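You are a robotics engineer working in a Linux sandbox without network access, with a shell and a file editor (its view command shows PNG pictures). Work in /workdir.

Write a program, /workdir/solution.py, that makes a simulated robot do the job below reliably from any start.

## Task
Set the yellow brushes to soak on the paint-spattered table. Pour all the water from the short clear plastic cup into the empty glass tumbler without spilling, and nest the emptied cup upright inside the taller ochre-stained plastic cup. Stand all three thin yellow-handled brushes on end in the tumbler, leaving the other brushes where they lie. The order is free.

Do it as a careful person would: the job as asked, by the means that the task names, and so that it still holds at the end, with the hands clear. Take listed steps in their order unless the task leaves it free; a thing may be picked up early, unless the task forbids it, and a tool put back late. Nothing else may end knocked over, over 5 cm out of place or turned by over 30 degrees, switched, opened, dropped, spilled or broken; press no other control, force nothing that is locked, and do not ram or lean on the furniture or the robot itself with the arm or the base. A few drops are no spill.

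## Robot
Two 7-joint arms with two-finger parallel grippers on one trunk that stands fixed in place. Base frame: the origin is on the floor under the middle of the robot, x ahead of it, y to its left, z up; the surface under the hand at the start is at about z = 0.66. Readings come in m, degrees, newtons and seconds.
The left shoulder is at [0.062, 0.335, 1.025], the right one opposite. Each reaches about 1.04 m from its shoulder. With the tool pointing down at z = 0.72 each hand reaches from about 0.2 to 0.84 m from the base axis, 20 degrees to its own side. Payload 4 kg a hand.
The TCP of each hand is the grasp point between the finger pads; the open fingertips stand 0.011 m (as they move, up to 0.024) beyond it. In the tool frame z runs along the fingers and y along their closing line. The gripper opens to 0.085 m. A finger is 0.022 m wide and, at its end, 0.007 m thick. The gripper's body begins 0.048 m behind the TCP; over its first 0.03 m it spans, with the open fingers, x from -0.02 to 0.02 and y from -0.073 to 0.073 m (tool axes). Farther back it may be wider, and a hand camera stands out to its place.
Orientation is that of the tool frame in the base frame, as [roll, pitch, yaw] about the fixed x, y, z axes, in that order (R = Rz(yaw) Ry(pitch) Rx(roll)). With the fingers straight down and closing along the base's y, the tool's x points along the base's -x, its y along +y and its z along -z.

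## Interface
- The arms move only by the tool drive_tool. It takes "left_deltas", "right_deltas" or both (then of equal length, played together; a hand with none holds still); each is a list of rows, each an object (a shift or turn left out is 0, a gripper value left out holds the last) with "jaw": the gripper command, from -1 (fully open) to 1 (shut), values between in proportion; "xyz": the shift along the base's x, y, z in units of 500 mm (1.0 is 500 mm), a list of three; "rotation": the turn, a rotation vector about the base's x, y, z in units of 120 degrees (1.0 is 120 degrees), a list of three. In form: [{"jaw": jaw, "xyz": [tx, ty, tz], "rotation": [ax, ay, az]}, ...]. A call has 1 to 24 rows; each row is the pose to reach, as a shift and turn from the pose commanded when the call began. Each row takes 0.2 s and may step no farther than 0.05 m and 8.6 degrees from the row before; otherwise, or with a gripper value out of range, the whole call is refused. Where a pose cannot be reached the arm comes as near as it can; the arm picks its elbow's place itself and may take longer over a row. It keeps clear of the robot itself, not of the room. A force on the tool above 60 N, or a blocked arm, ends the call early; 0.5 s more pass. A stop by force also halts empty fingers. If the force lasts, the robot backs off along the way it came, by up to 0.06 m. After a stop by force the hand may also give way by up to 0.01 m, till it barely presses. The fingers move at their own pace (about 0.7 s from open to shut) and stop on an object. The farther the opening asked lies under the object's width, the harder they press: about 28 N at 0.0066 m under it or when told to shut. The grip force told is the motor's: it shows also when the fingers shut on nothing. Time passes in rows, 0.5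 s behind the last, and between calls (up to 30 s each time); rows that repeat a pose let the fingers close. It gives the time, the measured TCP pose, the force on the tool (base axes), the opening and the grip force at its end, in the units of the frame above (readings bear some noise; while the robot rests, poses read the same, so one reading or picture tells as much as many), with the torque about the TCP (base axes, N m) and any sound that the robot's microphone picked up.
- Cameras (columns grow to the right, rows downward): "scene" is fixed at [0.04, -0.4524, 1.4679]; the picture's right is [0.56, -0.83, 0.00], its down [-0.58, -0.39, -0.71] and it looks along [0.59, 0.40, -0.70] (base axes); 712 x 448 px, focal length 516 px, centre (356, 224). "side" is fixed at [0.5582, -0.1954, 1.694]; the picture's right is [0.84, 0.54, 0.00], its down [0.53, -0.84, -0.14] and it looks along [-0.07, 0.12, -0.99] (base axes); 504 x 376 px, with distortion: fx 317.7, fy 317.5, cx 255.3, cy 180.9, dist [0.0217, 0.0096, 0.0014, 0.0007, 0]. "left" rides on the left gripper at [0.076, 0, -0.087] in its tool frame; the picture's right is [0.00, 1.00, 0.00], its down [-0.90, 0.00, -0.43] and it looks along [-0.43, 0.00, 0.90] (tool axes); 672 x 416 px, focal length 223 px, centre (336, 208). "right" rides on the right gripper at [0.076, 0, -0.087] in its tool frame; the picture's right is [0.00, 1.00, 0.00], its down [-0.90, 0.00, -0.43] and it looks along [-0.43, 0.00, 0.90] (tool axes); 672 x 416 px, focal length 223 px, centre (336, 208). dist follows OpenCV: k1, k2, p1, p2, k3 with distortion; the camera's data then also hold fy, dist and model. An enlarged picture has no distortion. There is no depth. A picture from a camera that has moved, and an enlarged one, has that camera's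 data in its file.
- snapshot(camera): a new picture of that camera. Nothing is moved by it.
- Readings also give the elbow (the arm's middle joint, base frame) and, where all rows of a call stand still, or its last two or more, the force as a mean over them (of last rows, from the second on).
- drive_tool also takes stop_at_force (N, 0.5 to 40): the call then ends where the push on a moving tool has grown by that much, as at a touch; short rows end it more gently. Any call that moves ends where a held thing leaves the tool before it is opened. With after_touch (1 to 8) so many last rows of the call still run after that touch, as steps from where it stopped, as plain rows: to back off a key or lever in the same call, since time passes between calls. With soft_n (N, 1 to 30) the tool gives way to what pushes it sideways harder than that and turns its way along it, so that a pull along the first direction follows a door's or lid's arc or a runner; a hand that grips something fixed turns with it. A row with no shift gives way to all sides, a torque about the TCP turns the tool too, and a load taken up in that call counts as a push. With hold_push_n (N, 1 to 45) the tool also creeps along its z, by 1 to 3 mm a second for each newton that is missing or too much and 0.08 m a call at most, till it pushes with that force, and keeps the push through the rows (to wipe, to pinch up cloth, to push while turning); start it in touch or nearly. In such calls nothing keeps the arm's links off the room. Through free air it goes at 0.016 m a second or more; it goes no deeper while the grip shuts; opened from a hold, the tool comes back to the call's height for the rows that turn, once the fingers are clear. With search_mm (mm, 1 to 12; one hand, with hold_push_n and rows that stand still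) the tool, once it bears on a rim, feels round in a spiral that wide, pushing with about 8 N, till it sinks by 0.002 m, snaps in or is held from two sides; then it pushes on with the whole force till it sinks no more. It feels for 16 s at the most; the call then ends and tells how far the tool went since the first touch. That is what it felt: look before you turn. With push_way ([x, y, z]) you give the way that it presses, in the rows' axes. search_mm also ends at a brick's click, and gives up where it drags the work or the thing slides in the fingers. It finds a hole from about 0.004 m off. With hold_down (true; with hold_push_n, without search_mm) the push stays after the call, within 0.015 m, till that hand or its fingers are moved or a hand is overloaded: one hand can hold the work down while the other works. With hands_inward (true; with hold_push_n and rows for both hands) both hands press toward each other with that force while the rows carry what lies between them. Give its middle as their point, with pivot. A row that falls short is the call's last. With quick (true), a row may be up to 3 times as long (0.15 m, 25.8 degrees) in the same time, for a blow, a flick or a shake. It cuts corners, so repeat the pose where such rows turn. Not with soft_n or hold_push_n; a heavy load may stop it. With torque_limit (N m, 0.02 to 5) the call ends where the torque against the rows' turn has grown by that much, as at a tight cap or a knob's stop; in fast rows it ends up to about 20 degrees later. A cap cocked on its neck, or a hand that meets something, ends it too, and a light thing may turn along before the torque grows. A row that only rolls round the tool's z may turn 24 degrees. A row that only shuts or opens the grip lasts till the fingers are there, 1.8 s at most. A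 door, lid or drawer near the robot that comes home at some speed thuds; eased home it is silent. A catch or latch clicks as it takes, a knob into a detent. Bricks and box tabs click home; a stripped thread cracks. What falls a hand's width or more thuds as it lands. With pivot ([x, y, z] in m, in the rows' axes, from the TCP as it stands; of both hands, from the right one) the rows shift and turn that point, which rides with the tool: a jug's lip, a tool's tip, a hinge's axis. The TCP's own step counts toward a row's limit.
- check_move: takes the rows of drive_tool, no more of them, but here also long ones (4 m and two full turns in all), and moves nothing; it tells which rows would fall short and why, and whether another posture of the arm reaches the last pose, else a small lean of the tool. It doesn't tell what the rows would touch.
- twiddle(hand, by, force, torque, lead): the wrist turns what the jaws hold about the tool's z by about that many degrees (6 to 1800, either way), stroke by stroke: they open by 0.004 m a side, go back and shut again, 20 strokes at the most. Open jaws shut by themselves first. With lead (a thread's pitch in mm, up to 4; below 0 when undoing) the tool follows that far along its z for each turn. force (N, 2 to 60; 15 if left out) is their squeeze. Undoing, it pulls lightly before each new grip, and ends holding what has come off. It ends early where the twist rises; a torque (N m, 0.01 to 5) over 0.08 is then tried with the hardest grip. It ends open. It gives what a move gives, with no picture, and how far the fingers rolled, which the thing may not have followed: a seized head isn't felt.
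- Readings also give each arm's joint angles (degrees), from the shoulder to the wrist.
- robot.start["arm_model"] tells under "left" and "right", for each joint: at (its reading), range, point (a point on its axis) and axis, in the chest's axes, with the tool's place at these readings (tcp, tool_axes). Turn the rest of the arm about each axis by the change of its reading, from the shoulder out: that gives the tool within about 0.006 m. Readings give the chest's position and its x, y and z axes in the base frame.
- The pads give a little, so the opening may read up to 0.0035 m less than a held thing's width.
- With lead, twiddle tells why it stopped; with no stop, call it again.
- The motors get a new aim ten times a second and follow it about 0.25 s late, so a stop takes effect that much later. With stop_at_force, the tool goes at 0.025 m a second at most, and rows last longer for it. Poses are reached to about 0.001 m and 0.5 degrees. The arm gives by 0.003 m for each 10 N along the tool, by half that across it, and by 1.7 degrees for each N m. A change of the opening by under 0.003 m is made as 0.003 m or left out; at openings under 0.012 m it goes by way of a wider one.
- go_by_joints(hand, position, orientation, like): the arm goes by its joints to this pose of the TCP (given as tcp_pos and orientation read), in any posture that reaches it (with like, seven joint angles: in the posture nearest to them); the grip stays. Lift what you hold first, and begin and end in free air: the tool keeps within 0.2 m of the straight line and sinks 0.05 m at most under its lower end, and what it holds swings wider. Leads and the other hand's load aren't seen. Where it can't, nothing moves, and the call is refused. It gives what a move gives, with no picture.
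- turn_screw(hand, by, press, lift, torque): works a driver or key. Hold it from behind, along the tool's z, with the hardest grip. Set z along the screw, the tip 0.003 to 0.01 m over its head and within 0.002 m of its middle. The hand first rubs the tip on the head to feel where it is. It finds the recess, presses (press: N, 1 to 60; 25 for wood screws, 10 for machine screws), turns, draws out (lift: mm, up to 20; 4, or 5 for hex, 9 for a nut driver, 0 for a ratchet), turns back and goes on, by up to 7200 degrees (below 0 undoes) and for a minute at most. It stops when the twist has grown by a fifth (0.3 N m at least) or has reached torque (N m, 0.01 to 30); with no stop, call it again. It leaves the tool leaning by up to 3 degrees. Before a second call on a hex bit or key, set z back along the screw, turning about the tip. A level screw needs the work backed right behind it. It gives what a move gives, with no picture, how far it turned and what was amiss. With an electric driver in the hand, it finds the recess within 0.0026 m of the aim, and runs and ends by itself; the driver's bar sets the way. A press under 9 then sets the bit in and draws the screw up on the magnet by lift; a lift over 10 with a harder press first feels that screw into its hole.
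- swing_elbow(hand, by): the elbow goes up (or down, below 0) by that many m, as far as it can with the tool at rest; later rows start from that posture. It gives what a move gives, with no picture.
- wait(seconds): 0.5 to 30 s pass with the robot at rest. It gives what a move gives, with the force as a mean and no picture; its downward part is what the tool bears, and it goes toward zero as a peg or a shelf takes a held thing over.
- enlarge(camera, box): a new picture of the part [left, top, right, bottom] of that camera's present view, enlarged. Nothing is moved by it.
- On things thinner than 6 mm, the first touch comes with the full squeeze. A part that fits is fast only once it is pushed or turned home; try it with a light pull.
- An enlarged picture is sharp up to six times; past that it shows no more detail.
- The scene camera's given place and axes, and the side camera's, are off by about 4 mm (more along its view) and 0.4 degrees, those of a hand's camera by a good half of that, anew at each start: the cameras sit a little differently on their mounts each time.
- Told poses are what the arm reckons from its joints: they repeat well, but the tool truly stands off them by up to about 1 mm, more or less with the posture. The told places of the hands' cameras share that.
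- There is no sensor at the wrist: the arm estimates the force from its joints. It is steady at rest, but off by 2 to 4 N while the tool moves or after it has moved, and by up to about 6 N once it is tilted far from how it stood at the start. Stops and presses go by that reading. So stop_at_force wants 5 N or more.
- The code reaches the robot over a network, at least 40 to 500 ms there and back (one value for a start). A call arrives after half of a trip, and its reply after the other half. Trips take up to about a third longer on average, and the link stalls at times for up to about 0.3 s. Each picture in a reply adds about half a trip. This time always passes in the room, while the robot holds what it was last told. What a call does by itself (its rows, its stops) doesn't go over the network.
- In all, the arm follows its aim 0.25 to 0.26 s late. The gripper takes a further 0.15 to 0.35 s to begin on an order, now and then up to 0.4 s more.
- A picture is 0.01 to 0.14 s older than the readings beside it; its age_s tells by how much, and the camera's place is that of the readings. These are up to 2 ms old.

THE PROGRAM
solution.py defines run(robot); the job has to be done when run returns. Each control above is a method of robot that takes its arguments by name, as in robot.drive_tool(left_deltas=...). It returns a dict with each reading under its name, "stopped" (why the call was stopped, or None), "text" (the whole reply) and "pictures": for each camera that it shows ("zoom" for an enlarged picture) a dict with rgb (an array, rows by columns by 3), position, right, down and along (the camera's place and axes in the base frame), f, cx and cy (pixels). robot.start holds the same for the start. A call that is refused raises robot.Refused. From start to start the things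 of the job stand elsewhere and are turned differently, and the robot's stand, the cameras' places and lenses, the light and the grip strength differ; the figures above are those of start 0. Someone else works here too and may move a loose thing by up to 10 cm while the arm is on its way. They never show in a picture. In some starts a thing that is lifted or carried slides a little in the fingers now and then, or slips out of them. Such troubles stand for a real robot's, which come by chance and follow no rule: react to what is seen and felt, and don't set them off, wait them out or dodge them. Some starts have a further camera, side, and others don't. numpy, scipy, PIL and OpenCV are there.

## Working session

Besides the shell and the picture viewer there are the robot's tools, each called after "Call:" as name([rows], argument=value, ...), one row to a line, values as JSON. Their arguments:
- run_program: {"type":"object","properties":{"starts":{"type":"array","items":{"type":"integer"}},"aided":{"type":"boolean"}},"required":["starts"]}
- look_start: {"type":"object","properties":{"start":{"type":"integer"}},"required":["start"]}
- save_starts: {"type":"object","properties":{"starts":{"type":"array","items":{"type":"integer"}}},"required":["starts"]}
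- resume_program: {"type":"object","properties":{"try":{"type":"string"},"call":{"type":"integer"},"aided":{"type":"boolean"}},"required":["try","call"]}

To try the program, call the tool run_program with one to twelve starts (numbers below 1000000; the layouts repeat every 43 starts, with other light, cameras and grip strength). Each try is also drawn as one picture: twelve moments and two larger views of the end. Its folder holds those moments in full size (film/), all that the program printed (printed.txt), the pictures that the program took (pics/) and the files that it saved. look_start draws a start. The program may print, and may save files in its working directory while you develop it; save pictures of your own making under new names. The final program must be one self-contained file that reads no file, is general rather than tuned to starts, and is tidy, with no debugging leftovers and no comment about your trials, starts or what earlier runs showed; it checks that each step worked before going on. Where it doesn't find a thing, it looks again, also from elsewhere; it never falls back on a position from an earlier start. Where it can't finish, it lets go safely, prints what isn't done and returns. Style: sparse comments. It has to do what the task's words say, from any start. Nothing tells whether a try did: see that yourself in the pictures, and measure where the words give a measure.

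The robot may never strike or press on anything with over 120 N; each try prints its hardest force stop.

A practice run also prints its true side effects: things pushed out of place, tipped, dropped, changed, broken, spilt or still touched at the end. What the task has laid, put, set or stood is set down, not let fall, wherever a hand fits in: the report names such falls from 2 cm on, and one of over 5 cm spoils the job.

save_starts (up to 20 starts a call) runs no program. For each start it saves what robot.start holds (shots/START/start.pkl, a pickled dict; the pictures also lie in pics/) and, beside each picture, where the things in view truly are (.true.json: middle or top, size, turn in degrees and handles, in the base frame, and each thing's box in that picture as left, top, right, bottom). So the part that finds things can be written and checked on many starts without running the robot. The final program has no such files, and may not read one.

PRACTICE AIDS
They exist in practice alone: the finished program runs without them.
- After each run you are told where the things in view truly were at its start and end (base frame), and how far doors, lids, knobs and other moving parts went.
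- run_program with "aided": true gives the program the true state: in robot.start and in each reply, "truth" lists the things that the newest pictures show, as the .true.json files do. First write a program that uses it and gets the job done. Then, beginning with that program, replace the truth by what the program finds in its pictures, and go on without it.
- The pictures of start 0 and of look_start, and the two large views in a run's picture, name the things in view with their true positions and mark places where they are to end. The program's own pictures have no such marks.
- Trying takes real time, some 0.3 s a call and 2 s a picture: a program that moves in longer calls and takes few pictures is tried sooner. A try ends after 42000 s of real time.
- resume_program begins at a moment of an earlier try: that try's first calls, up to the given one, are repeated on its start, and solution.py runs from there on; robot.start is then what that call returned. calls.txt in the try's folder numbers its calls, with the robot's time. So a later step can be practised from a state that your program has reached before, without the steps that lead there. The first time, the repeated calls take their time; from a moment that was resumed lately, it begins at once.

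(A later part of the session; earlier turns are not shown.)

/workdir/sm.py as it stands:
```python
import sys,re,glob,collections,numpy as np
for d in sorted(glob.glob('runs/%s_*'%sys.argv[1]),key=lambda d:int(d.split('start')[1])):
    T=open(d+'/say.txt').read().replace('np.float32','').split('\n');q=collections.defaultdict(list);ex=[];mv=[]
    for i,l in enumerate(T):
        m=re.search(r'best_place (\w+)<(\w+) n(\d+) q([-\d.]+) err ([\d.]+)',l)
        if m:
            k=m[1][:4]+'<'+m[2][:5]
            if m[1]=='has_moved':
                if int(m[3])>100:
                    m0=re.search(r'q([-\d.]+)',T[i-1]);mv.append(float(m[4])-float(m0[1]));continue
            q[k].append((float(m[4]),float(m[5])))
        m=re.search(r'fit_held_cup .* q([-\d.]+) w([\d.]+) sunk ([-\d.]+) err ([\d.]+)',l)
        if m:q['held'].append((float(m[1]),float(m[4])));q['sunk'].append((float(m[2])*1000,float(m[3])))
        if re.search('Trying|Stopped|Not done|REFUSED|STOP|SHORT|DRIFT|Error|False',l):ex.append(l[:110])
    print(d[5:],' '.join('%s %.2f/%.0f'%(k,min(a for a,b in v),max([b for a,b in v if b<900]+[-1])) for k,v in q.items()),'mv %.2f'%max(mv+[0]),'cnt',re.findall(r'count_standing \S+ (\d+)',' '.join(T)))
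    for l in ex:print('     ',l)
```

Call:
run_program(starts=[67,129,130,131,132,133,134,135,136,137,138,139], aided=true)

```text
start 67: the program ran to its end; ended at 490 s after 292 calls; force stops 0; side effects: none; picture: runs/038_start67/film.png
truly, at the start (base frame, m): plastic water cup middle [0.587, -0.163, 0.699], turned -135.0 degrees; brush glass middle [0.523, -0.071, 0.71], turned -135.0 degrees; ochre-stained cup middle [0.64, -0.35, 0.796], turned -135.0 degrees; fine brush middle [0.341, -0.133, 0.663], turned 53.0 degrees; fine brush middle [0.404, -0.187, 0.663], turned 41.0 degrees; fine brush middle [0.453, -0.234, 0.663], turned -119.0 degrees; waterfall panel middle [0.5, -0.522, 1.274], turned -135.0 degrees; grape slat middle [0.663, 0.198, 0.98], turned -45.0 degrees; pale lily slat middle [0.601, 0.261, 0.981], turned -45.0 degrees; square-headed lily slat middle [0.541, 0.321, 0.982], turned -45.0 degrees; oval painted panel middle [0.763, -0.258, 1.15], turned -135.0 degrees; coppered lily slat middle [0.483, 0.378, 0.979], turned -45.0 degrees; dark green pot lid middle [0.476, -0.437, 0.736], turned -137.0 degrees; red ochre pot lid middle [0.519, -0.395, 0.736], turned -134.0 degrees; fine brush middle [0.556, -0.382, 0.742], turned 50.0 degrees; fine brush middle [0.565, -0.434, 0.742], turned 51.0 degrees
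truly, at the end (base frame, m): plastic water cup middle [0.64, -0.349, 0.8], turned -165.0 degrees; brush glass middle [0.523, -0.071, 0.71], turned -135.0 degrees; ochre-stained cup middle [0.64, -0.349, 0.796], turned -135.0 degrees; fine brush middle [0.54, -0.032, 0.782], turned -110.0 degrees; fine brush middle [0.528, -0.047, 0.754], turned -108.0 degrees; fine brush middle [0.535, -0.086, 0.744], turned 156.0 degrees; square-headed lily slat middle [0.541, 0.321, 0.982], turned -45.0 degrees; grape slat middle [0.663, 0.198, 0.98], turned -45.0 degrees; coppered lily slat middle [0.483, 0.378, 0.979], turned -45.0 degrees; pale lily slat middle [0.601, 0.261, 0.981], turned -45.0 degrees; fine brush middle [0.674, -0.216, 0.849], turned 32.0 degrees; water lily slat middle [0.427, 0.434, 0.979], turned -45.0 degrees; oval painted panel middle [0.763, -0.258, 1.15], turned -135.0 degrees; picture card middle [0.711, -0.191, 0.845], turned -135.0 degrees; laurel slat middle [0.372, 0.488, 0.976], turned -45.0 degrees; wicker basket middle [0.71, -0.198, 0.792], turned -133.0 degrees
Trying again: a brush isn't where it was
Trying again: a brush isn't where it was
Done: pouring the water
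Done: nesting the cup
Done: standing the brushes

start 129: the program ran to its end; ended at 431 s after 270 calls; force stops 0; side effects: none; picture: runs/038_start129/film.png
truly, at the start (base frame, m): plastic water cup middle [0.658, -0.163, 0.699], turned -135.0 degrees; brush glass middle [0.594, -0.071, 0.71], turned -135.0 degrees; ochre-stained cup middle [0.711, -0.35, 0.796], turned -135.0 degrees; fine brush middle [0.439, -0.105, 0.663], turned -136.0 degrees; fine brush middle [0.453, -0.196, 0.663], turned 23.0 degrees; fine brush middle [0.533, -0.237, 0.663], turned 26.0 degrees; waterfall panel middle [0.571, -0.522, 1.274], turned -135.0 degrees; grape slat middle [0.734, 0.198, 0.98], turned -45.0 degrees; pale lily slat middle [0.672, 0.261, 0.981], turned -45.0 degrees; square-headed lily slat middle [0.612, 0.321, 0.982], turned -45.0 degrees; coppered lily slat middle [0.554, 0.378, 0.979], turned -45.0 degrees; dark green pot lid middle [0.547, -0.437, 0.736], turned -137.0 degrees; red ochre pot lid middle [0.589, -0.395, 0.736], turned -134.0 degrees; fine brush middle [0.627, -0.382, 0.742], turned 50.0 degrees; violet pot lid middle [0.631, -0.353, 0.736], turned -136.0 degrees; fine brush middle [0.745, -0.216, 0.849], turned 32.0 degrees
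truly, at the end (base frame, m): plastic water cup middle [0.71, -0.349, 0.807], turned -173.0 degrees; brush glass middle [0.594, -0.071, 0.71], turned -135.0 degrees; ochre-stained cup middle [0.711, -0.35, 0.796], turned -135.0 degrees; fine brush middle [0.609, -0.031, 0.782], turned -109.0 degrees; fine brush middle [0.612, -0.065, 0.757], turned -152.0 degrees; fine brush middle [0.601, -0.064, 0.748], turned -171.0 degrees; square-headed lily slat middle [0.612, 0.321, 0.982], turned -45.0 degrees; coppered lily slat middle [0.554, 0.378, 0.979], turned -45.0 degrees; pale lily slat middle [0.672, 0.261, 0.981], turned -45.0 degrees; water lily slat middle [0.498, 0.434, 0.979], turned -45.0 degrees; grape slat middle [0.734, 0.198, 0.98], turned -45.0 degrees; fine brush middle [0.745, -0.216, 0.849], turned 32.0 degrees; picture card middle [0.782, -0.191, 0.845], turned -135.0 degrees; laurel slat middle [0.443, 0.488, 0.976], turned -45.0 degrees; oval painted panel middle [0.834, -0.258, 1.15], turned -135.0 degrees; paint rag middle [0.593, 0.051, 0.678], its own corners [[0.524, 0.099, 0.658], [0.601, -0.016, 0.662], [0.651, 0.0, 0.664], [0.582, 0.116, 0.661]], 35% lying open
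Trying again: a brush isn't where it was
Done: pouring the water
Done: nesting the cup
Done: standing the brushes

start 130: the program ran to its end; ended at 443 s after 296 calls; force stops 0; side effects: none; picture: runs/038_start130/film.png
truly, at the start (base frame, m): plastic water cup middle [0.622, -0.127, 0.699], turned -135.0 degrees; brush glass middle [0.561, -0.047, 0.71], turned -82.0 degrees; ochre-stained cup middle [0.675, -0.315, 0.796], turned -135.0 degrees; fine brush middle [0.409, -0.044, 0.663], turned -140.0 degrees; fine brush middle [0.407, -0.138, 0.663], turned -135.0 degrees; fine brush middle [0.488, -0.216, 0.663], turned 17.0 degrees; waterfall panel middle [0.536, -0.487, 1.274], turned -135.0 degrees; dark green pot lid middle [0.512, -0.402, 0.736], turned -137.0 degrees; red ochre pot lid middle [0.554, -0.36, 0.736], turned -134.0 degrees; fine brush middle [0.591, -0.347, 0.742], turned 50.0 degrees; violet pot lid middle [0.596, -0.318, 0.736], turned -136.0 degrees; oval painted panel middle [0.798, -0.223, 1.15], turned -135.0 degrees; burnt umber pot lid middle [0.554, -0.444, 0.736], turned -134.0 degrees; round painted panel middle [0.434, -0.598, 0.82], turned -135.0 degrees; fine brush middle [0.601, -0.399, 0.742], turned 51.0 degrees; crimson pot lid middle [0.596, -0.402, 0.736], turned -135.0 degrees
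truly, at the end (base frame, m): plastic water cup middle [0.675, -0.314, 0.8], turned -135.0 degrees; brush glass middle [0.561, -0.047, 0.71], turned -82.0 degrees; ochre-stained cup middle [0.675, -0.314, 0.796], turned -135.0 degrees; fine brush middle [0.603, -0.051, 0.782], turned 174.0 degrees; fine brush middle [0.577, -0.04, 0.757], turned -157.0 degrees; fine brush middle [0.558, -0.068, 0.745], turned 121.0 degrees; grape slat middle [0.699, 0.233, 0.98], turned -45.0 degrees; square-headed lily slat middle [0.576, 0.356, 0.982], turned -45.0 degrees; fine brush middle [0.709, -0.181, 0.849], turned 32.0 degrees; pale lily slat middle [0.636, 0.296, 0.981], turned -45.0 degrees; oval painted panel middle [0.798, -0.223, 1.15], turned -135.0 degrees; picture card middle [0.747, -0.155, 0.845], turned -135.0 degrees; coppered lily slat middle [0.518, 0.413, 0.979], turned -45.0 degrees; water lily slat middle [0.462, 0.469, 0.979], turned -45.0 degrees; wicker basket middle [0.745, -0.163, 0.792], turned -133.0 degrees; fine brush middle [0.801, -0.2, 0.849], turned 44.0 degrees
Trying again: stopped (right hand): the held thing left the tool; the commanded pose is now the measured one
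Trying again: stopped (right hand): the held thing left the tool; the commanded pose is now the measured one
Done: pouring the water
Done: nesting the cup
Done: standing the brushes

start 131: the program ran to its end; ended at 466 s after 271 calls; force stops 0; side effects: none; picture: runs/038_start131/film.png
truly, at the start (base frame, m): plastic water cup middle [0.622, -0.127, 0.699], turned -135.0 degrees; brush glass middle [0.559, -0.035, 0.71], turned -135.0 degrees; ochre-stained cup middle [0.675, -0.315, 0.796], turned -135.0 degrees; fine brush middle [0.433, -0.06, 0.663], turned 38.0 degrees; fine brush middle [0.407, -0.138, 0.663], turned -135.0 degrees; fine brush middle [0.496, -0.185, 0.663], turned 18.0 degrees; waterfall panel middle [0.536, -0.487, 1.274], turned -135.0 degrees; pale lily slat middle [0.636, 0.296, 0.981], turned -45.0 degrees; square-headed lily slat middle [0.576, 0.356, 0.982], turned -45.0 degrees; grape slat middle [0.699, 0.233, 0.98], turned -45.0 degrees; coppered lily slat middle [0.518, 0.413, 0.979], turned -45.0 degrees; oval painted panel middle [0.798, -0.223, 1.15], turned -135.0 degrees; water lily slat middle [0.462, 0.469, 0.979], turned -45.0 degrees; dark green pot lid middle [0.512, -0.402, 0.736], turned -137.0 degrees; red ochre pot lid middle [0.554, -0.36, 0.736], turned -134.0 degrees; fine brush middle [0.709, -0.181, 0.849], turned 32.0 degrees
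truly, at the end (base frame, m): plastic water cup middle [0.676, -0.314, 0.8], turned -136.0 degrees; brush glass middle [0.559, -0.035, 0.71], turned -135.0 degrees; ochre-stained cup middle [0.675, -0.314, 0.796], turned -136.0 degrees; fine brush middle [0.575, 0.004, 0.782], turned -109.0 degrees; fine brush middle [0.582, -0.043, 0.754], turned -178.0 degrees; fine brush middle [0.572, -0.039, 0.745], turned 176.0 degrees; oval painted panel middle [0.798, -0.223, 1.15], turned -135.0 degrees; fine brush middle [0.709, -0.181, 0.849], turned 32.0 degrees; grape slat middle [0.699, 0.233, 0.98], turned -45.0 degrees; picture card middle [0.747, -0.155, 0.845], turned -135.0 degrees; square-headed lily slat middle [0.576, 0.356, 0.982], turned -45.0 degrees; pale lily slat middle [0.636, 0.296, 0.981], turned -45.0 degrees; coppered lily slat middle [0.518, 0.413, 0.979], turned -45.0 degrees; fine brush middle [0.801, -0.2, 0.849], turned 44.0 degrees; water lily slat middle [0.462, 0.469, 0.979], turned -45.0 degrees; wicker basket middle [0.745, -0.163, 0.792], turned -133.0 degrees
Trying again: stopped in row 7 (right hand): the held thing left the tool; the commanded pose is now the measured one
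Done: pouring the water
Done: nesting the cup
Done: standing the brushes

start 132: the program ran to its end; ended at 389 s after 242 calls; force stops 0; side effects: none; picture: runs/038_start132/film.png
truly, at the start (base frame, m): plastic water cup middle [0.622, -0.127, 0.699], turned -135.0 degrees; brush glass middle [0.544, -0.065, 0.71], turned -143.0 degrees; ochre-stained cup middle [0.675, -0.315, 0.796], turned -135.0 degrees; fine brush middle [0.392, -0.018, 0.663], turned 35.0 degrees; fine brush middle [0.407, -0.138, 0.663], turned -135.0 degrees; fine brush middle [0.453, -0.184, 0.663], turned -135.0 degrees; waterfall panel middle [0.536, -0.487, 1.274], turned -135.0 degrees; pale lily slat middle [0.636, 0.296, 0.981], turned -45.0 degrees; grape slat middle [0.699, 0.233, 0.98], turned -45.0 degrees; square-headed lily slat middle [0.576, 0.356, 0.982], turned -45.0 degrees; coppered lily slat middle [0.518, 0.413, 0.979], turned -45.0 degrees; dark green pot lid middle [0.512, -0.402, 0.736], turned -137.0 degrees; oval painted panel middle [0.798, -0.223, 1.15], turned -135.0 degrees; red ochre pot lid middle [0.554, -0.36, 0.736], turned -134.0 degrees; round painted panel middle [0.434, -0.598, 0.82], turned -135.0 degrees; water lily slat middle [0.462, 0.469, 0.979], turned -45.0 degrees
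truly, at the end (base frame, m): plastic water cup middle [0.676, -0.314, 0.809], turned -153.0 degrees; brush glass middle [0.544, -0.065, 0.71], turned -143.0 degrees; ochre-stained cup middle [0.675, -0.315, 0.796], turned -136.0 degrees; fine brush middle [0.586, -0.075, 0.782], turned 166.0 degrees; fine brush middle [0.562, -0.065, 0.757], turned -173.0 degrees; fine brush middle [0.536, -0.085, 0.746], turned 106.0 degrees; oval painted panel middle [0.798, -0.223, 1.15], turned -135.0 degrees; fine brush middle [0.709, -0.181, 0.849], turned 32.0 degrees; grape slat middle [0.699, 0.233, 0.98], turned -45.0 degrees; picture card middle [0.747, -0.156, 0.845], turned -135.0 degrees; square-headed lily slat middle [0.576, 0.356, 0.982], turned -45.0 degrees; pale lily slat middle [0.636, 0.296, 0.981], turned -45.0 degrees; coppered lily slat middle [0.518, 0.413, 0.979], turned -45.0 degrees; water lily slat middle [0.462, 0.469, 0.979], turned -45.0 degrees; fine brush middle [0.801, -0.2, 0.849], turned 44.0 degrees; wicker basket middle [0.745, -0.163, 0.792], turned -133.0 degrees
Done: pouring the water
Done: nesting the cup
Done: standing the brushes

start 133: the program ran to its end; ended at 441 s after 290 calls; force stops 0; side effects: none; picture: runs/038_start133/film.png
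truly, at the start (base frame, m): plastic water cup middle [0.63, -0.114, 0.699], turned 138.0 degrees; brush glass middle [0.559, -0.035, 0.71], turned -135.0 degrees; ochre-stained cup middle [0.675, -0.315, 0.796], turned -135.0 degrees; fine brush middle [0.368, -0.085, 0.663], turned -135.0 degrees; fine brush middle [0.398, -0.101, 0.663], turned 49.0 degrees; fine brush middle [0.453, -0.184, 0.663], turned -135.0 degrees; waterfall panel middle [0.536, -0.487, 1.274], turned -135.0 degrees; square-headed lily slat middle [0.576, 0.356, 0.982], turned -45.0 degrees; pale lily slat middle [0.636, 0.296, 0.981], turned -45.0 degrees; grape slat middle [0.699, 0.233, 0.98], turned -45.0 degrees; coppered lily slat middle [0.518, 0.413, 0.979], turned -45.0 degrees; round painted panel middle [0.434, -0.598, 0.82], turned -135.0 degrees; oval painted panel middle [0.798, -0.223, 1.15], turned -135.0 degrees; dark green pot lid middle [0.512, -0.402, 0.736], turned -137.0 degrees; red ochre pot lid middle [0.554, -0.36, 0.736], turned -134.0 degrees; water lily slat middle [0.462, 0.469, 0.979], turned -45.0 degrees
truly, at the end (base frame, m): plastic water cup middle [0.675, -0.314, 0.807], turned 126.0 degrees; brush glass middle [0.559, -0.035, 0.71], turned -135.0 degrees; ochre-stained cup middle [0.675, -0.315, 0.796], turned -135.0 degrees; fine brush middle [0.577, 0.003, 0.782], turned -111.0 degrees; fine brush middle [0.575, -0.054, 0.754], turned 138.0 degrees; fine brush middle [0.566, -0.038, 0.748], turned 174.0 degrees; square-headed lily slat middle [0.576, 0.356, 0.982], turned -45.0 degrees; grape slat middle [0.699, 0.233, 0.98], turned -45.0 degrees; pale lily slat middle [0.636, 0.296, 0.981], turned -45.0 degrees; coppered lily slat middle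 [0.518, 0.413, 0.979], turned -45.0 degrees; fine brush middle [0.709, -0.181, 0.849], turned 32.0 degrees; picture card middle [0.747, -0.155, 0.845], turned -135.0 degrees; oval painted panel middle [0.798, -0.223, 1.15], turned -135.0 degrees; water lily slat middle [0.462, 0.469, 0.979], turned -45.0 degrees; paint rag middle [0.558, 0.087, 0.678], its own corners [[0.489, 0.135, 0.658], [0.566, 0.02, 0.662], [0.615, 0.035, 0.664], [0.547, 0.152, 0.661]], 35% lying open; wicker basket middle [0.745, -0.163, 0.792], turned -133.0 degrees
Trying again: a brush isn't where it was
Trying again: stopped in row 7 (right hand): the held thing left the tool; the commanded pose is now the measured one
Done: pouring the water
Done: nesting the cup
Done: standing the brushes

start 134: the program ran to its end; ended at 360 s after 256 calls; force stops 0; side effects: none; picture: runs/038_start134/film.png
truly, at the start (base frame, m): plastic water cup middle [0.552, -0.198, 0.699], turned -135.0 degrees; brush glass middle [0.471, -0.112, 0.71], turned 79.0 degrees; ochre-stained cup middle [0.605, -0.385, 0.796], turned -135.0 degrees; fine brush middle [0.334, -0.146, 0.663], turned 48.0 degrees; fine brush middle [0.324, -0.218, 0.663], turned 48.0 degrees; fine brush middle [0.394, -0.292, 0.663], turned -170.0 degrees; waterfall panel middle [0.465, -0.557, 1.274], turned -135.0 degrees; grape slat middle [0.628, 0.163, 0.98], turned -45.0 degrees; pale lily slat middle [0.566, 0.225, 0.981], turned -45.0 degrees; square-headed lily slat middle [0.506, 0.285, 0.982], turned -45.0 degrees; oval painted panel middle [0.728, -0.294, 1.15], turned -135.0 degrees; picture card middle [0.676, -0.226, 0.845], turned -135.0 degrees; fine brush middle [0.638, -0.252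, 0.849], turned 32.0 degrees; coppered lily slat middle [0.448, 0.343, 0.979], turned -45.0 degrees; fine brush middle [0.521, -0.418, 0.742], turned 50.0 degrees; red ochre pot lid middle [0.483, -0.43, 0.736], turned -134.0 degrees
truly, at the end (base frame, m): plastic water cup middle [0.605, -0.385, 0.8], turned 165.0 degrees; brush glass middle [0.471, -0.112, 0.71], turned 79.0 degrees; ochre-stained cup middle [0.605, -0.385, 0.796], turned -135.0 degrees; fine brush middle [0.481, -0.071, 0.782], turned -101.0 degrees; fine brush middle [0.481, -0.134, 0.754], turned 122.0 degrees; fine brush middle [0.478, -0.114, 0.749], turned 163.0 degrees; square-headed lily slat middle [0.506, 0.285, 0.982], turned -45.0 degrees; grape slat middle [0.628, 0.163, 0.98], turned -45.0 degrees; coppered lily slat middle [0.448, 0.343, 0.979], turned -45.0 degrees; pale lily slat middle [0.566, 0.225, 0.981], turned -45.0 degrees; fine brush middle [0.638, -0.252, 0.849], turned 32.0 degrees; water lily slat middle [0.392, 0.399, 0.979], turned -45.0 degrees; oval painted panel middle [0.728, -0.294, 1.15], turned -135.0 degrees; picture card middle [0.676, -0.226, 0.845], turned -135.0 degrees; laurel slat middle [0.336, 0.453, 0.976], turned -45.0 degrees; wicker basket middle [0.675, -0.234, 0.792], turned -133.0 degrees
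Done: pouring the water
Done: nesting the cup
Done: standing the brushes

start 135: the program ran to its end; ended at 439 s after 223 calls; force stops 0; side effects: none; picture: runs/038_start135/film.png
truly, at the start (base frame, m): plastic water cup middle [0.602, -0.124, 0.699], turned 29.0 degrees; brush glass middle [0.559, -0.035, 0.71], turned -135.0 degrees; ochre-stained cup middle [0.675, -0.315, 0.796], turned -135.0 degrees; fine brush middle [0.368, -0.085, 0.663], turned -135.0 degrees; fine brush middle [0.409, -0.11, 0.663], turned -151.0 degrees; fine brush middle [0.459, -0.21, 0.663], turned -178.0 degrees; waterfall panel middle [0.536, -0.487, 1.274], turned -135.0 degrees; grape slat middle [0.699, 0.233, 0.98], turned -45.0 degrees; pale lily slat middle [0.636, 0.296, 0.981], turned -45.0 degrees; square-headed lily slat middle [0.576, 0.356, 0.982], turned -45.0 degrees; coppered lily slat middle [0.518, 0.413, 0.979], turned -45.0 degrees; fine brush middle [0.709, -0.181, 0.849], turned 32.0 degrees; picture card middle [0.747, -0.156, 0.845], turned -135.0 degrees; paint rag middle [0.558, 0.086, 0.678], its own corners [[0.489, 0.134, 0.658], [0.566, 0.02, 0.662], [0.615, 0.035, 0.664], [0.547, 0.151, 0.661]], 35% lying open; oval painted panel middle [0.798, -0.223, 1.15], turned -135.0 degrees; rinsing mug middle [0.66, 0.08, 0.696], turned 90.0 degrees
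truly, at the end (base frame, m): plastic water cup middle [0.675, -0.315, 0.8], turned -16.0 degrees; brush glass middle [0.559, -0.035, 0.71], turned -135.0 degrees; ochre-stained cup middle [0.675, -0.315, 0.796], turned -136.0 degrees; fine brush middle [0.601, -0.04, 0.782], turned 174.0 degrees; fine brush middle [0.572, -0.026, 0.758], turned -145.0 degrees; fine brush middle [0.556, -0.056, 0.745], turned 119.0 degrees; coppered lily slat middle [0.518, 0.413, 0.979], turned -45.0 degrees; water lily slat middle [0.462, 0.469, 0.979], turned -45.0 degrees; square-headed lily slat middle [0.576, 0.356, 0.982], turned -45.0 degrees; laurel slat middle [0.407, 0.524, 0.976], turned -45.0 degrees; pale lily slat middle [0.636, 0.296, 0.981], turned -45.0 degrees; grape slat middle [0.699, 0.233, 0.98], turned -45.0 degrees; silvered olive slat middle [0.352, 0.579, 0.975], turned -45.0 degrees; fine brush middle [0.709, -0.181, 0.849], turned 32.0 degrees; oval painted panel middle [0.798, -0.223, 1.15], turned -135.0 degrees; picture card middle [0.747, -0.156, 0.845], turned -135.0 degrees
Done: pouring the water
Done: nesting the cup
Done: standing the brushes

start 136: the program ran to its end; ended at 412 s after 243 calls; force stops 0; side effects: none; picture: runs/038_start136/film.png
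truly, at the start (base frame, m): plastic water cup middle [0.622, -0.127, 0.699], turned -135.0 degrees; brush glass middle [0.526, -0.014, 0.71], turned -105.0 degrees; ochre-stained cup middle [0.675, -0.315, 0.796], turned -135.0 degrees; fine brush middle [0.368, -0.085, 0.663], turned -135.0 degrees; fine brush middle [0.4, -0.129, 0.663], turned 31.0 degrees; fine brush middle [0.479, -0.161, 0.663], turned 41.0 degrees; waterfall panel middle [0.536, -0.487, 1.274], turned -135.0 degrees; pale lily slat middle [0.636, 0.296, 0.981], turned -45.0 degrees; grape slat middle [0.699, 0.233, 0.98], turned -45.0 degrees; square-headed lily slat middle [0.576, 0.356, 0.982], turned -45.0 degrees; dark green pot lid middle [0.512, -0.402, 0.736], turned -137.0 degrees; coppered lily slat middle [0.518, 0.413, 0.979], turned -45.0 degrees; red ochre pot lid middle [0.554, -0.36, 0.736], turned -134.0 degrees; fine brush middle [0.591, -0.347, 0.742], turned 50.0 degrees; violet pot lid middle [0.596, -0.318, 0.736], turned -136.0 degrees; burnt umber pot lid middle [0.554, -0.444, 0.736], turned -134.0 degrees
truly, at the end (base frame, m): plastic water cup middle [0.675, -0.314, 0.8], turned -135.0 degrees; brush glass middle [0.526, -0.013, 0.71], turned -104.0 degrees; ochre-stained cup middle [0.675, -0.314, 0.796], turned -135.0 degrees; fine brush middle [0.537, 0.028, 0.782], turned -101.0 degrees; fine brush middle [0.552, -0.016, 0.755], turned -163.0 degrees; fine brush middle [0.54, -0.016, 0.745], turned -178.0 degrees; oval painted panel middle [0.798, -0.223, 1.15], turned -135.0 degrees; fine brush middle [0.709, -0.181, 0.849], turned 32.0 degrees; grape slat middle [0.699, 0.233, 0.98], turned -45.0 degrees; picture card middle [0.747, -0.155, 0.845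], turned -135.0 degrees; square-headed lily slat middle [0.576, 0.356, 0.982], turned -45.0 degrees; pale lily slat middle [0.636, 0.296, 0.981], turned -45.0 degrees; coppered lily slat middle [0.518, 0.413, 0.979], turned -45.0 degrees; fine brush middle [0.801, -0.2, 0.849], turned 44.0 degrees; wicker basket middle [0.745, -0.163, 0.792], turned -133.0 degrees; water lily slat middle [0.462, 0.469, 0.979], turned -45.0 degrees
Done: pouring the water
Done: nesting the cup
Done: standing the brushes

start 137: the program ran to its end; ended at 394 s after 245 calls; force stops 0; side effects: none; picture: runs/038_start137/film.png
truly, at the start (base frame, m): plastic water cup middle [0.627, -0.088, 0.699], turned 139.0 degrees; brush glass middle [0.53, -0.033, 0.71], turned 73.0 degrees; ochre-stained cup middle [0.675, -0.315, 0.796], turned -135.0 degrees; fine brush middle [0.368, -0.085, 0.663], turned -135.0 degrees; fine brush middle [0.407, -0.138, 0.663], turned -135.0 degrees; fine brush middle [0.496, -0.18, 0.663], turned 90.0 degrees; waterfall panel middle [0.536, -0.487, 1.274], turned -135.0 degrees; pale lily slat middle [0.636, 0.296, 0.981], turned -45.0 degrees; grape slat middle [0.699, 0.233, 0.98], turned -45.0 degrees; square-headed lily slat middle [0.576, 0.356, 0.982], turned -45.0 degrees; coppered lily slat middle [0.518, 0.413, 0.979], turned -45.0 degrees; water lily slat middle [0.462, 0.469, 0.979], turned -45.0 degrees; paint rag middle [0.558, 0.087, 0.678], its own corners [[0.489, 0.135, 0.658], [0.566, 0.02, 0.662], [0.615, 0.035, 0.664], [0.547, 0.152, 0.661]], 35% lying open; fine brush middle [0.709, -0.181, 0.849], turned 32.0 degrees; picture card middle [0.747, -0.155, 0.845], turned -135.0 degrees; oval painted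 panel middle [0.798, -0.223, 1.15], turned -135.0 degrees
truly, at the end (base frame, m): plastic water cup middle [0.676, -0.314, 0.8], turned 74.0 degrees; brush glass middle [0.53, -0.033, 0.71], turned 73.0 degrees; ochre-stained cup middle [0.676, -0.314, 0.796], turned -136.0 degrees; fine brush middle [0.572, -0.036, 0.782], turned 176.0 degrees; fine brush middle [0.544, -0.025, 0.758], turned -147.0 degrees; fine brush middle [0.523, -0.053, 0.745], turned 107.0 degrees; grape slat middle [0.699, 0.233, 0.98], turned -45.0 degrees; square-headed lily slat middle [0.576, 0.356, 0.982], turned -45.0 degrees; pale lily slat middle [0.636, 0.296, 0.981], turned -45.0 degrees; fine brush middle [0.709, -0.181, 0.849], turned 32.0 degrees; oval painted panel middle [0.798, -0.223, 1.15], turned -135.0 degrees; picture card middle [0.747, -0.155, 0.845], turned -135.0 degrees; coppered lily slat middle [0.518, 0.413, 0.979], turned -45.0 degrees; water lily slat middle [0.462, 0.469, 0.979], turned -45.0 degrees; wicker basket middle [0.745, -0.163, 0.792], turned -133.0 degrees; fine brush middle [0.801, -0.2, 0.849], turned 44.0 degrees
Done: pouring the water
Done: nesting the cup
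Done: standing the brushes

start 138: the program ran to its end; ended at 427 s after 286 calls; force stops 0; side effects: none; picture: runs/038_start138/film.png
truly, at the start (base frame, m): plastic water cup middle [0.616, -0.107, 0.699], turned -144.0 degrees; brush glass middle [0.547, -0.027, 0.71], turned 87.0 degrees; ochre-stained cup middle [0.675, -0.315, 0.796], turned -135.0 degrees; fine brush middle [0.364, -0.094, 0.663], turned -137.0 degrees; fine brush middle [0.407, -0.138, 0.663], turned -135.0 degrees; fine brush middle [0.489, -0.189, 0.663], turned -89.0 degrees; pale lily slat middle [0.636, 0.296, 0.981], turned -45.0 degrees; waterfall panel middle [0.536, -0.487, 1.274], turned -135.0 degrees; grape slat middle [0.699, 0.233, 0.98], turned -45.0 degrees; square-headed lily slat middle [0.576, 0.356, 0.982], turned -45.0 degrees; coppered lily slat middle [0.518, 0.413, 0.979], turned -45.0 degrees; paint rag middle [0.558, 0.087, 0.678], its own corners [[0.489, 0.135, 0.658], [0.566, 0.02, 0.662], [0.615, 0.035, 0.664], [0.547, 0.152, 0.661]], 35% lying open; water lily slat middle [0.462, 0.469, 0.979], turned -45.0 degrees; oval painted panel middle [0.798, -0.223, 1.15], turned -135.0 degrees; fine brush middle [0.709, -0.181, 0.849], turned 32.0 degrees; rinsing mug middle [0.66, 0.08, 0.696], turned 90.0 degrees
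truly, at the end (base frame, m): plastic water cup middle [0.675, -0.314, 0.8], turned 165.0 degrees; brush glass middle [0.547, -0.027, 0.71], turned 87.0 degrees; ochre-stained cup middle [0.675, -0.314, 0.796], turned -135.0 degrees; fine brush middle [0.588, -0.031, 0.783], turned 175.0 degrees; fine brush middle [0.563, -0.024, 0.758], turned -162.0 degrees; fine brush middle [0.543, -0.049, 0.745], turned 117.0 degrees; grape slat middle [0.699, 0.233, 0.98], turned -45.0 degrees; square-headed lily slat middle [0.576, 0.356, 0.982], turned -45.0 degrees; fine brush middle [0.709, -0.181, 0.849], turned 32.0 degrees; pale lily slat middle [0.636, 0.296, 0.981], turned -45.0 degrees; oval painted panel middle [0.798, -0.223, 1.15], turned -135.0 degrees; picture card middle [0.747, -0.155, 0.845], turned -135.0 degrees; coppered lily slat middle [0.518, 0.413, 0.979], turned -45.0 degrees; water lily slat middle [0.462, 0.469, 0.979], turned -45.0 degrees; wicker basket middle [0.745, -0.163, 0.792], turned -133.0 degrees; fine brush middle [0.801, -0.2, 0.849], turned 44.0 degrees
Trying again: stopped in row 5 (right hand): the held thing left the tool; the commanded pose is now the measured one
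Trying again: a brush isn't where it was
Done: pouring the water
Done: nesting the cup
Done: standing the brushes

start 139: the program ran to its end; ended at 450 s after 251 calls; force stops 0; side effects: none; picture: runs/038_start139/film.png
truly, at the start (base frame, m): plastic water cup middle [0.658, -0.233, 0.699], turned -135.0 degrees; brush glass middle [0.594, -0.141, 0.71], turned -135.0 degrees; ochre-stained cup middle [0.711, -0.421, 0.796], turned -135.0 degrees; fine brush middle [0.403, -0.191, 0.663], turned -135.0 degrees; fine brush middle [0.45, -0.214, 0.663], turned 48.0 degrees; fine brush middle [0.485, -0.27, 0.663], turned 65.0 degrees; waterfall panel middle [0.571, -0.593, 1.274], turned -135.0 degrees; pale lily slat middle [0.672, 0.19, 0.981], turned -45.0 degrees; square-headed lily slat middle [0.612, 0.25, 0.982], turned -45.0 degrees; grape slat middle [0.734, 0.127, 0.98], turned -45.0 degrees; coppered lily slat middle [0.554, 0.307, 0.979], turned -45.0 degrees; round painted panel middle [0.469, -0.704, 0.82], turned -135.0 degrees; water lily slat middle [0.498, 0.363, 0.979], turned -45.0 degrees; dark green pot lid middle [0.547, -0.508, 0.736], turned -137.0 degrees; oval painted panel middle [0.834, -0.329, 1.15], turned -135.0 degrees
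truly, at the end (base frame, m): plastic water cup middle [0.711, -0.421, 0.8], turned -165.0 degrees; brush glass middle [0.594, -0.141, 0.71], turned -135.0 degrees; ochre-stained cup middle [0.711, -0.421, 0.796], turned -135.0 degrees; fine brush middle [0.636, -0.147, 0.783], turned 171.0 degrees; fine brush middle [0.611, -0.132, 0.756], turned -156.0 degrees; fine brush middle [0.587, -0.162, 0.746], turned 109.0 degrees; square-headed lily slat middle [0.612, 0.25, 0.982], turned -45.0 degrees; coppered lily slat middle [0.554, 0.307, 0.979], turned -45.0 degrees; pale lily slat middle [0.672, 0.19, 0.981], turned -45.0 degrees; grape slat middle [0.734, 0.127, 0.98], turned -45.0 degrees; water lily slat middle [0.498, 0.363, 0.979], turned -45.0 degrees; fine brush middle [0.744, -0.287, 0.849], turned 32.0 degrees; picture card middle [0.782, -0.262, 0.845], turned -135.0 degrees; oval painted panel middle [0.834, -0.329, 1.15], turned -135.0 degrees; laurel slat middle [0.443, 0.417, 0.976], turned -45.0 degrees; paint rag middle [0.593, -0.02, 0.678], its own corners [[0.524, 0.028, 0.658], [0.601, -0.086, 0.662], [0.651, -0.071, 0.664], [0.582, 0.045, 0.661]], 35% lying open
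Done: pouring the water
Done: nesting the cup
Done: standing the brushes
```

```bash
cd /workdir && python sm.py 038 | grep -v "REFUSED go_by" | cut -c1-230
```

```text
038_start67 loca<prepa 0.56/0 loca<pick_ 0.57/0 pick<empty 0.46/2 has_<pick_ 1.18/1 held 0.40/2 sunk 8.80/-1 has_<bring 1.07/1 has_<nest 0.51/2 sees<empty 0.64/3 has_<surve 0.71/2 has_<stand 0.70/2 mv 0.00 cnt ['3']
      315 confirm 0.222 0.125 False
      317 Trying again: a brush isn't where it was
      346 confirm 0.221 0.125 False
      348 Trying again: a brush isn't where it was
038_start129 loca<prepa 0.59/3 loca<pick_ 0.60/3 pick<empty 0.55/2 has_<pick_ 1.15/4 held 0.37/4 sunk 7.70/3 has_<bring 1.07/4 has_<nest 0.49/3 sees<empty 0.63/2 has_<surve 0.88/1 has_<stand 0.91/0 mv 0.00 cnt ['3']
      362 confirm 0.166 0.125 False
      364 Trying again: a brush isn't where it was
038_start130 loca<prepa 0.54/2 loca<pick_ 0.52/1 pick<empty 0.51/1 has_<pick_ 1.11/1 held 0.35/2 sunk 7.60/1 has_<bring 1.04/1 has_<nest 0.50/1 sees<empty 0.64/3 has_<surve 0.82/1 has_<stand 0.93/1 mv 0.00 cnt ['3']
      204 STOP go_by_joints stopped (right hand): the held thing left the tool; the commanded pose is now the measur
      217 Trying again: stopped (right hand): the held thing left the tool; the commanded pose is now the measured o
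      318 STOP go_by_joints stopped (right hand): the held thing left the tool; the commanded pose is now the measur
      329 Trying again: stopped (right hand): the held thing left the tool; the commanded pose is now the measured o
038_start131 loca<prepa 0.60/3 loca<pick_ 0.60/2 pick<empty 0.53/2 has_<pick_ 1.19/3 held 0.37/2 sunk 7.50/2 has_<bring 1.09/3 has_<nest 0.52/2 sees<empty 0.62/4 has_<surve 0.85/3 has_<stand 0.90/3 mv 0.00 cnt ['3']
      360 STOP drive_tool stopped in row 7 (right hand): the held thing left the tool; the commanded pose is now the
      368 Trying again: stopped in row 7 (right hand): the held thing left the tool; the commanded pose is now the m
038_start132 loca<prepa 0.55/1 loca<pick_ 0.55/1 pick<empty 0.48/3 has_<pick_ 1.17/1 held 0.40/3 sunk 8.50/-1 has_<bring 1.06/1 has_<nest 0.55/2 sees<empty 0.63/4 has_<surve 0.75/4 has_<stand 0.75/4 mv 0.00 cnt ['4']
      230 DRIFT 0.0007000000000000062
038_start133 loca<prepa 0.37/3 loca<pick_ 0.37/3 pick<empty 0.42/2 has_<pick_ 1.18/1 held 0.39/2 sunk 8.40/1 has_<bring 1.13/1 has_<nest 0.43/7 sees<empty 0.65/3 has_<surve 0.84/1 has_<stand 0.83/1 mv 0.00 cnt ['3']
      209 confirm 0.260 0.170 False
      212 Trying again: a brush isn't where it was
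      362 STOP drive_tool stopped in row 7 (right hand): the held thing left the tool; the commanded pose is now the
      370 Trying again: stopped in row 7 (right hand): the held thing left the tool; the commanded pose is now the m
038_start134 loca<prepa 0.45/2 loca<pick_ 0.46/1 pick<empty 0.51/2 has_<pick_ 1.11/1 held 0.49/3 sunk 9.00/-1 has_<bring 1.11/1 has_<nest 0.35/6 sees<empty 0.64/4 has_<surve 0.91/1 has_<stand 0.91/1 mv 0.00 cnt ['3']
038_start135 loca<prepa 0.53/1 loca<pick_ 0.52/1 pick<empty 0.52/2 has_<pick_ 1.20/0 held 0.43/4 sunk 8.10/-1 has_<bring 1.14/0 has_<nest 0.46/2 sees<empty 0.63/5 has_<surve 0.82/4 has_<stand 0.88/4 mv 0.00 cnt ['3']
038_start136 loca<prepa 0.60/1 loca<pick_ 0.60/1 pick<empty 0.54/0 has_<pick_ 1.27/1 held 0.34/3 sunk 8.40/1 has_<bring 1.23/1 has_<nest 0.51/0 sees<empty 0.63/4 has_<surve 0.96/2 has_<stand 0.95/4 mv 0.00 cnt ['3']
038_start137 loca<prepa 0.49/1 loca<pick_ 0.49/1 pick<empty 0.42/3 has_<pick_ 1.16/2 held 0.41/3 sunk 8.40/-1 has_<bring 1.12/2 has_<nest 0.48/4 sees<empty 0.64/4 has_<surve 0.97/2 has_<stand 0.93/2 mv 0.00 cnt ['4']
038_start138 loca<prepa 0.49/2 loca<pick_ 0.49/1 pick<empty 0.50/1 has_<pick_ 1.23/1 held 0.41/3 sunk 8.30/-1 has_<bring 1.20/1 has_<nest 0.37/4 sees<empty 0.64/4 has_<surve 1.03/1 has_<stand 1.08/1 mv 0.00 cnt ['3']
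      206 STOP drive_tool stopped in row 5 (right hand): the held thing left the tool; the commanded pose is now the
      212 Trying again: stopped in row 5 (right hand): the held thing left the tool; the commanded pose is now the m
      242 confirm 0.259 0.170 False
      244 Trying again: a brush isn't where it was
038_start139 loca<prepa 0.53/2 loca<pick_ 0.54/2 pick<empty 0.37/3 has_<pick_ 1.17/1 held 0.49/3 sunk 8.40/-1 has_<bring 1.10/1 has_<nest 0.49/2 sees<empty 0.63/4 has_<surve 0.77/4 has_<stand 0.78/4 mv 0.00 cnt ['3']
```

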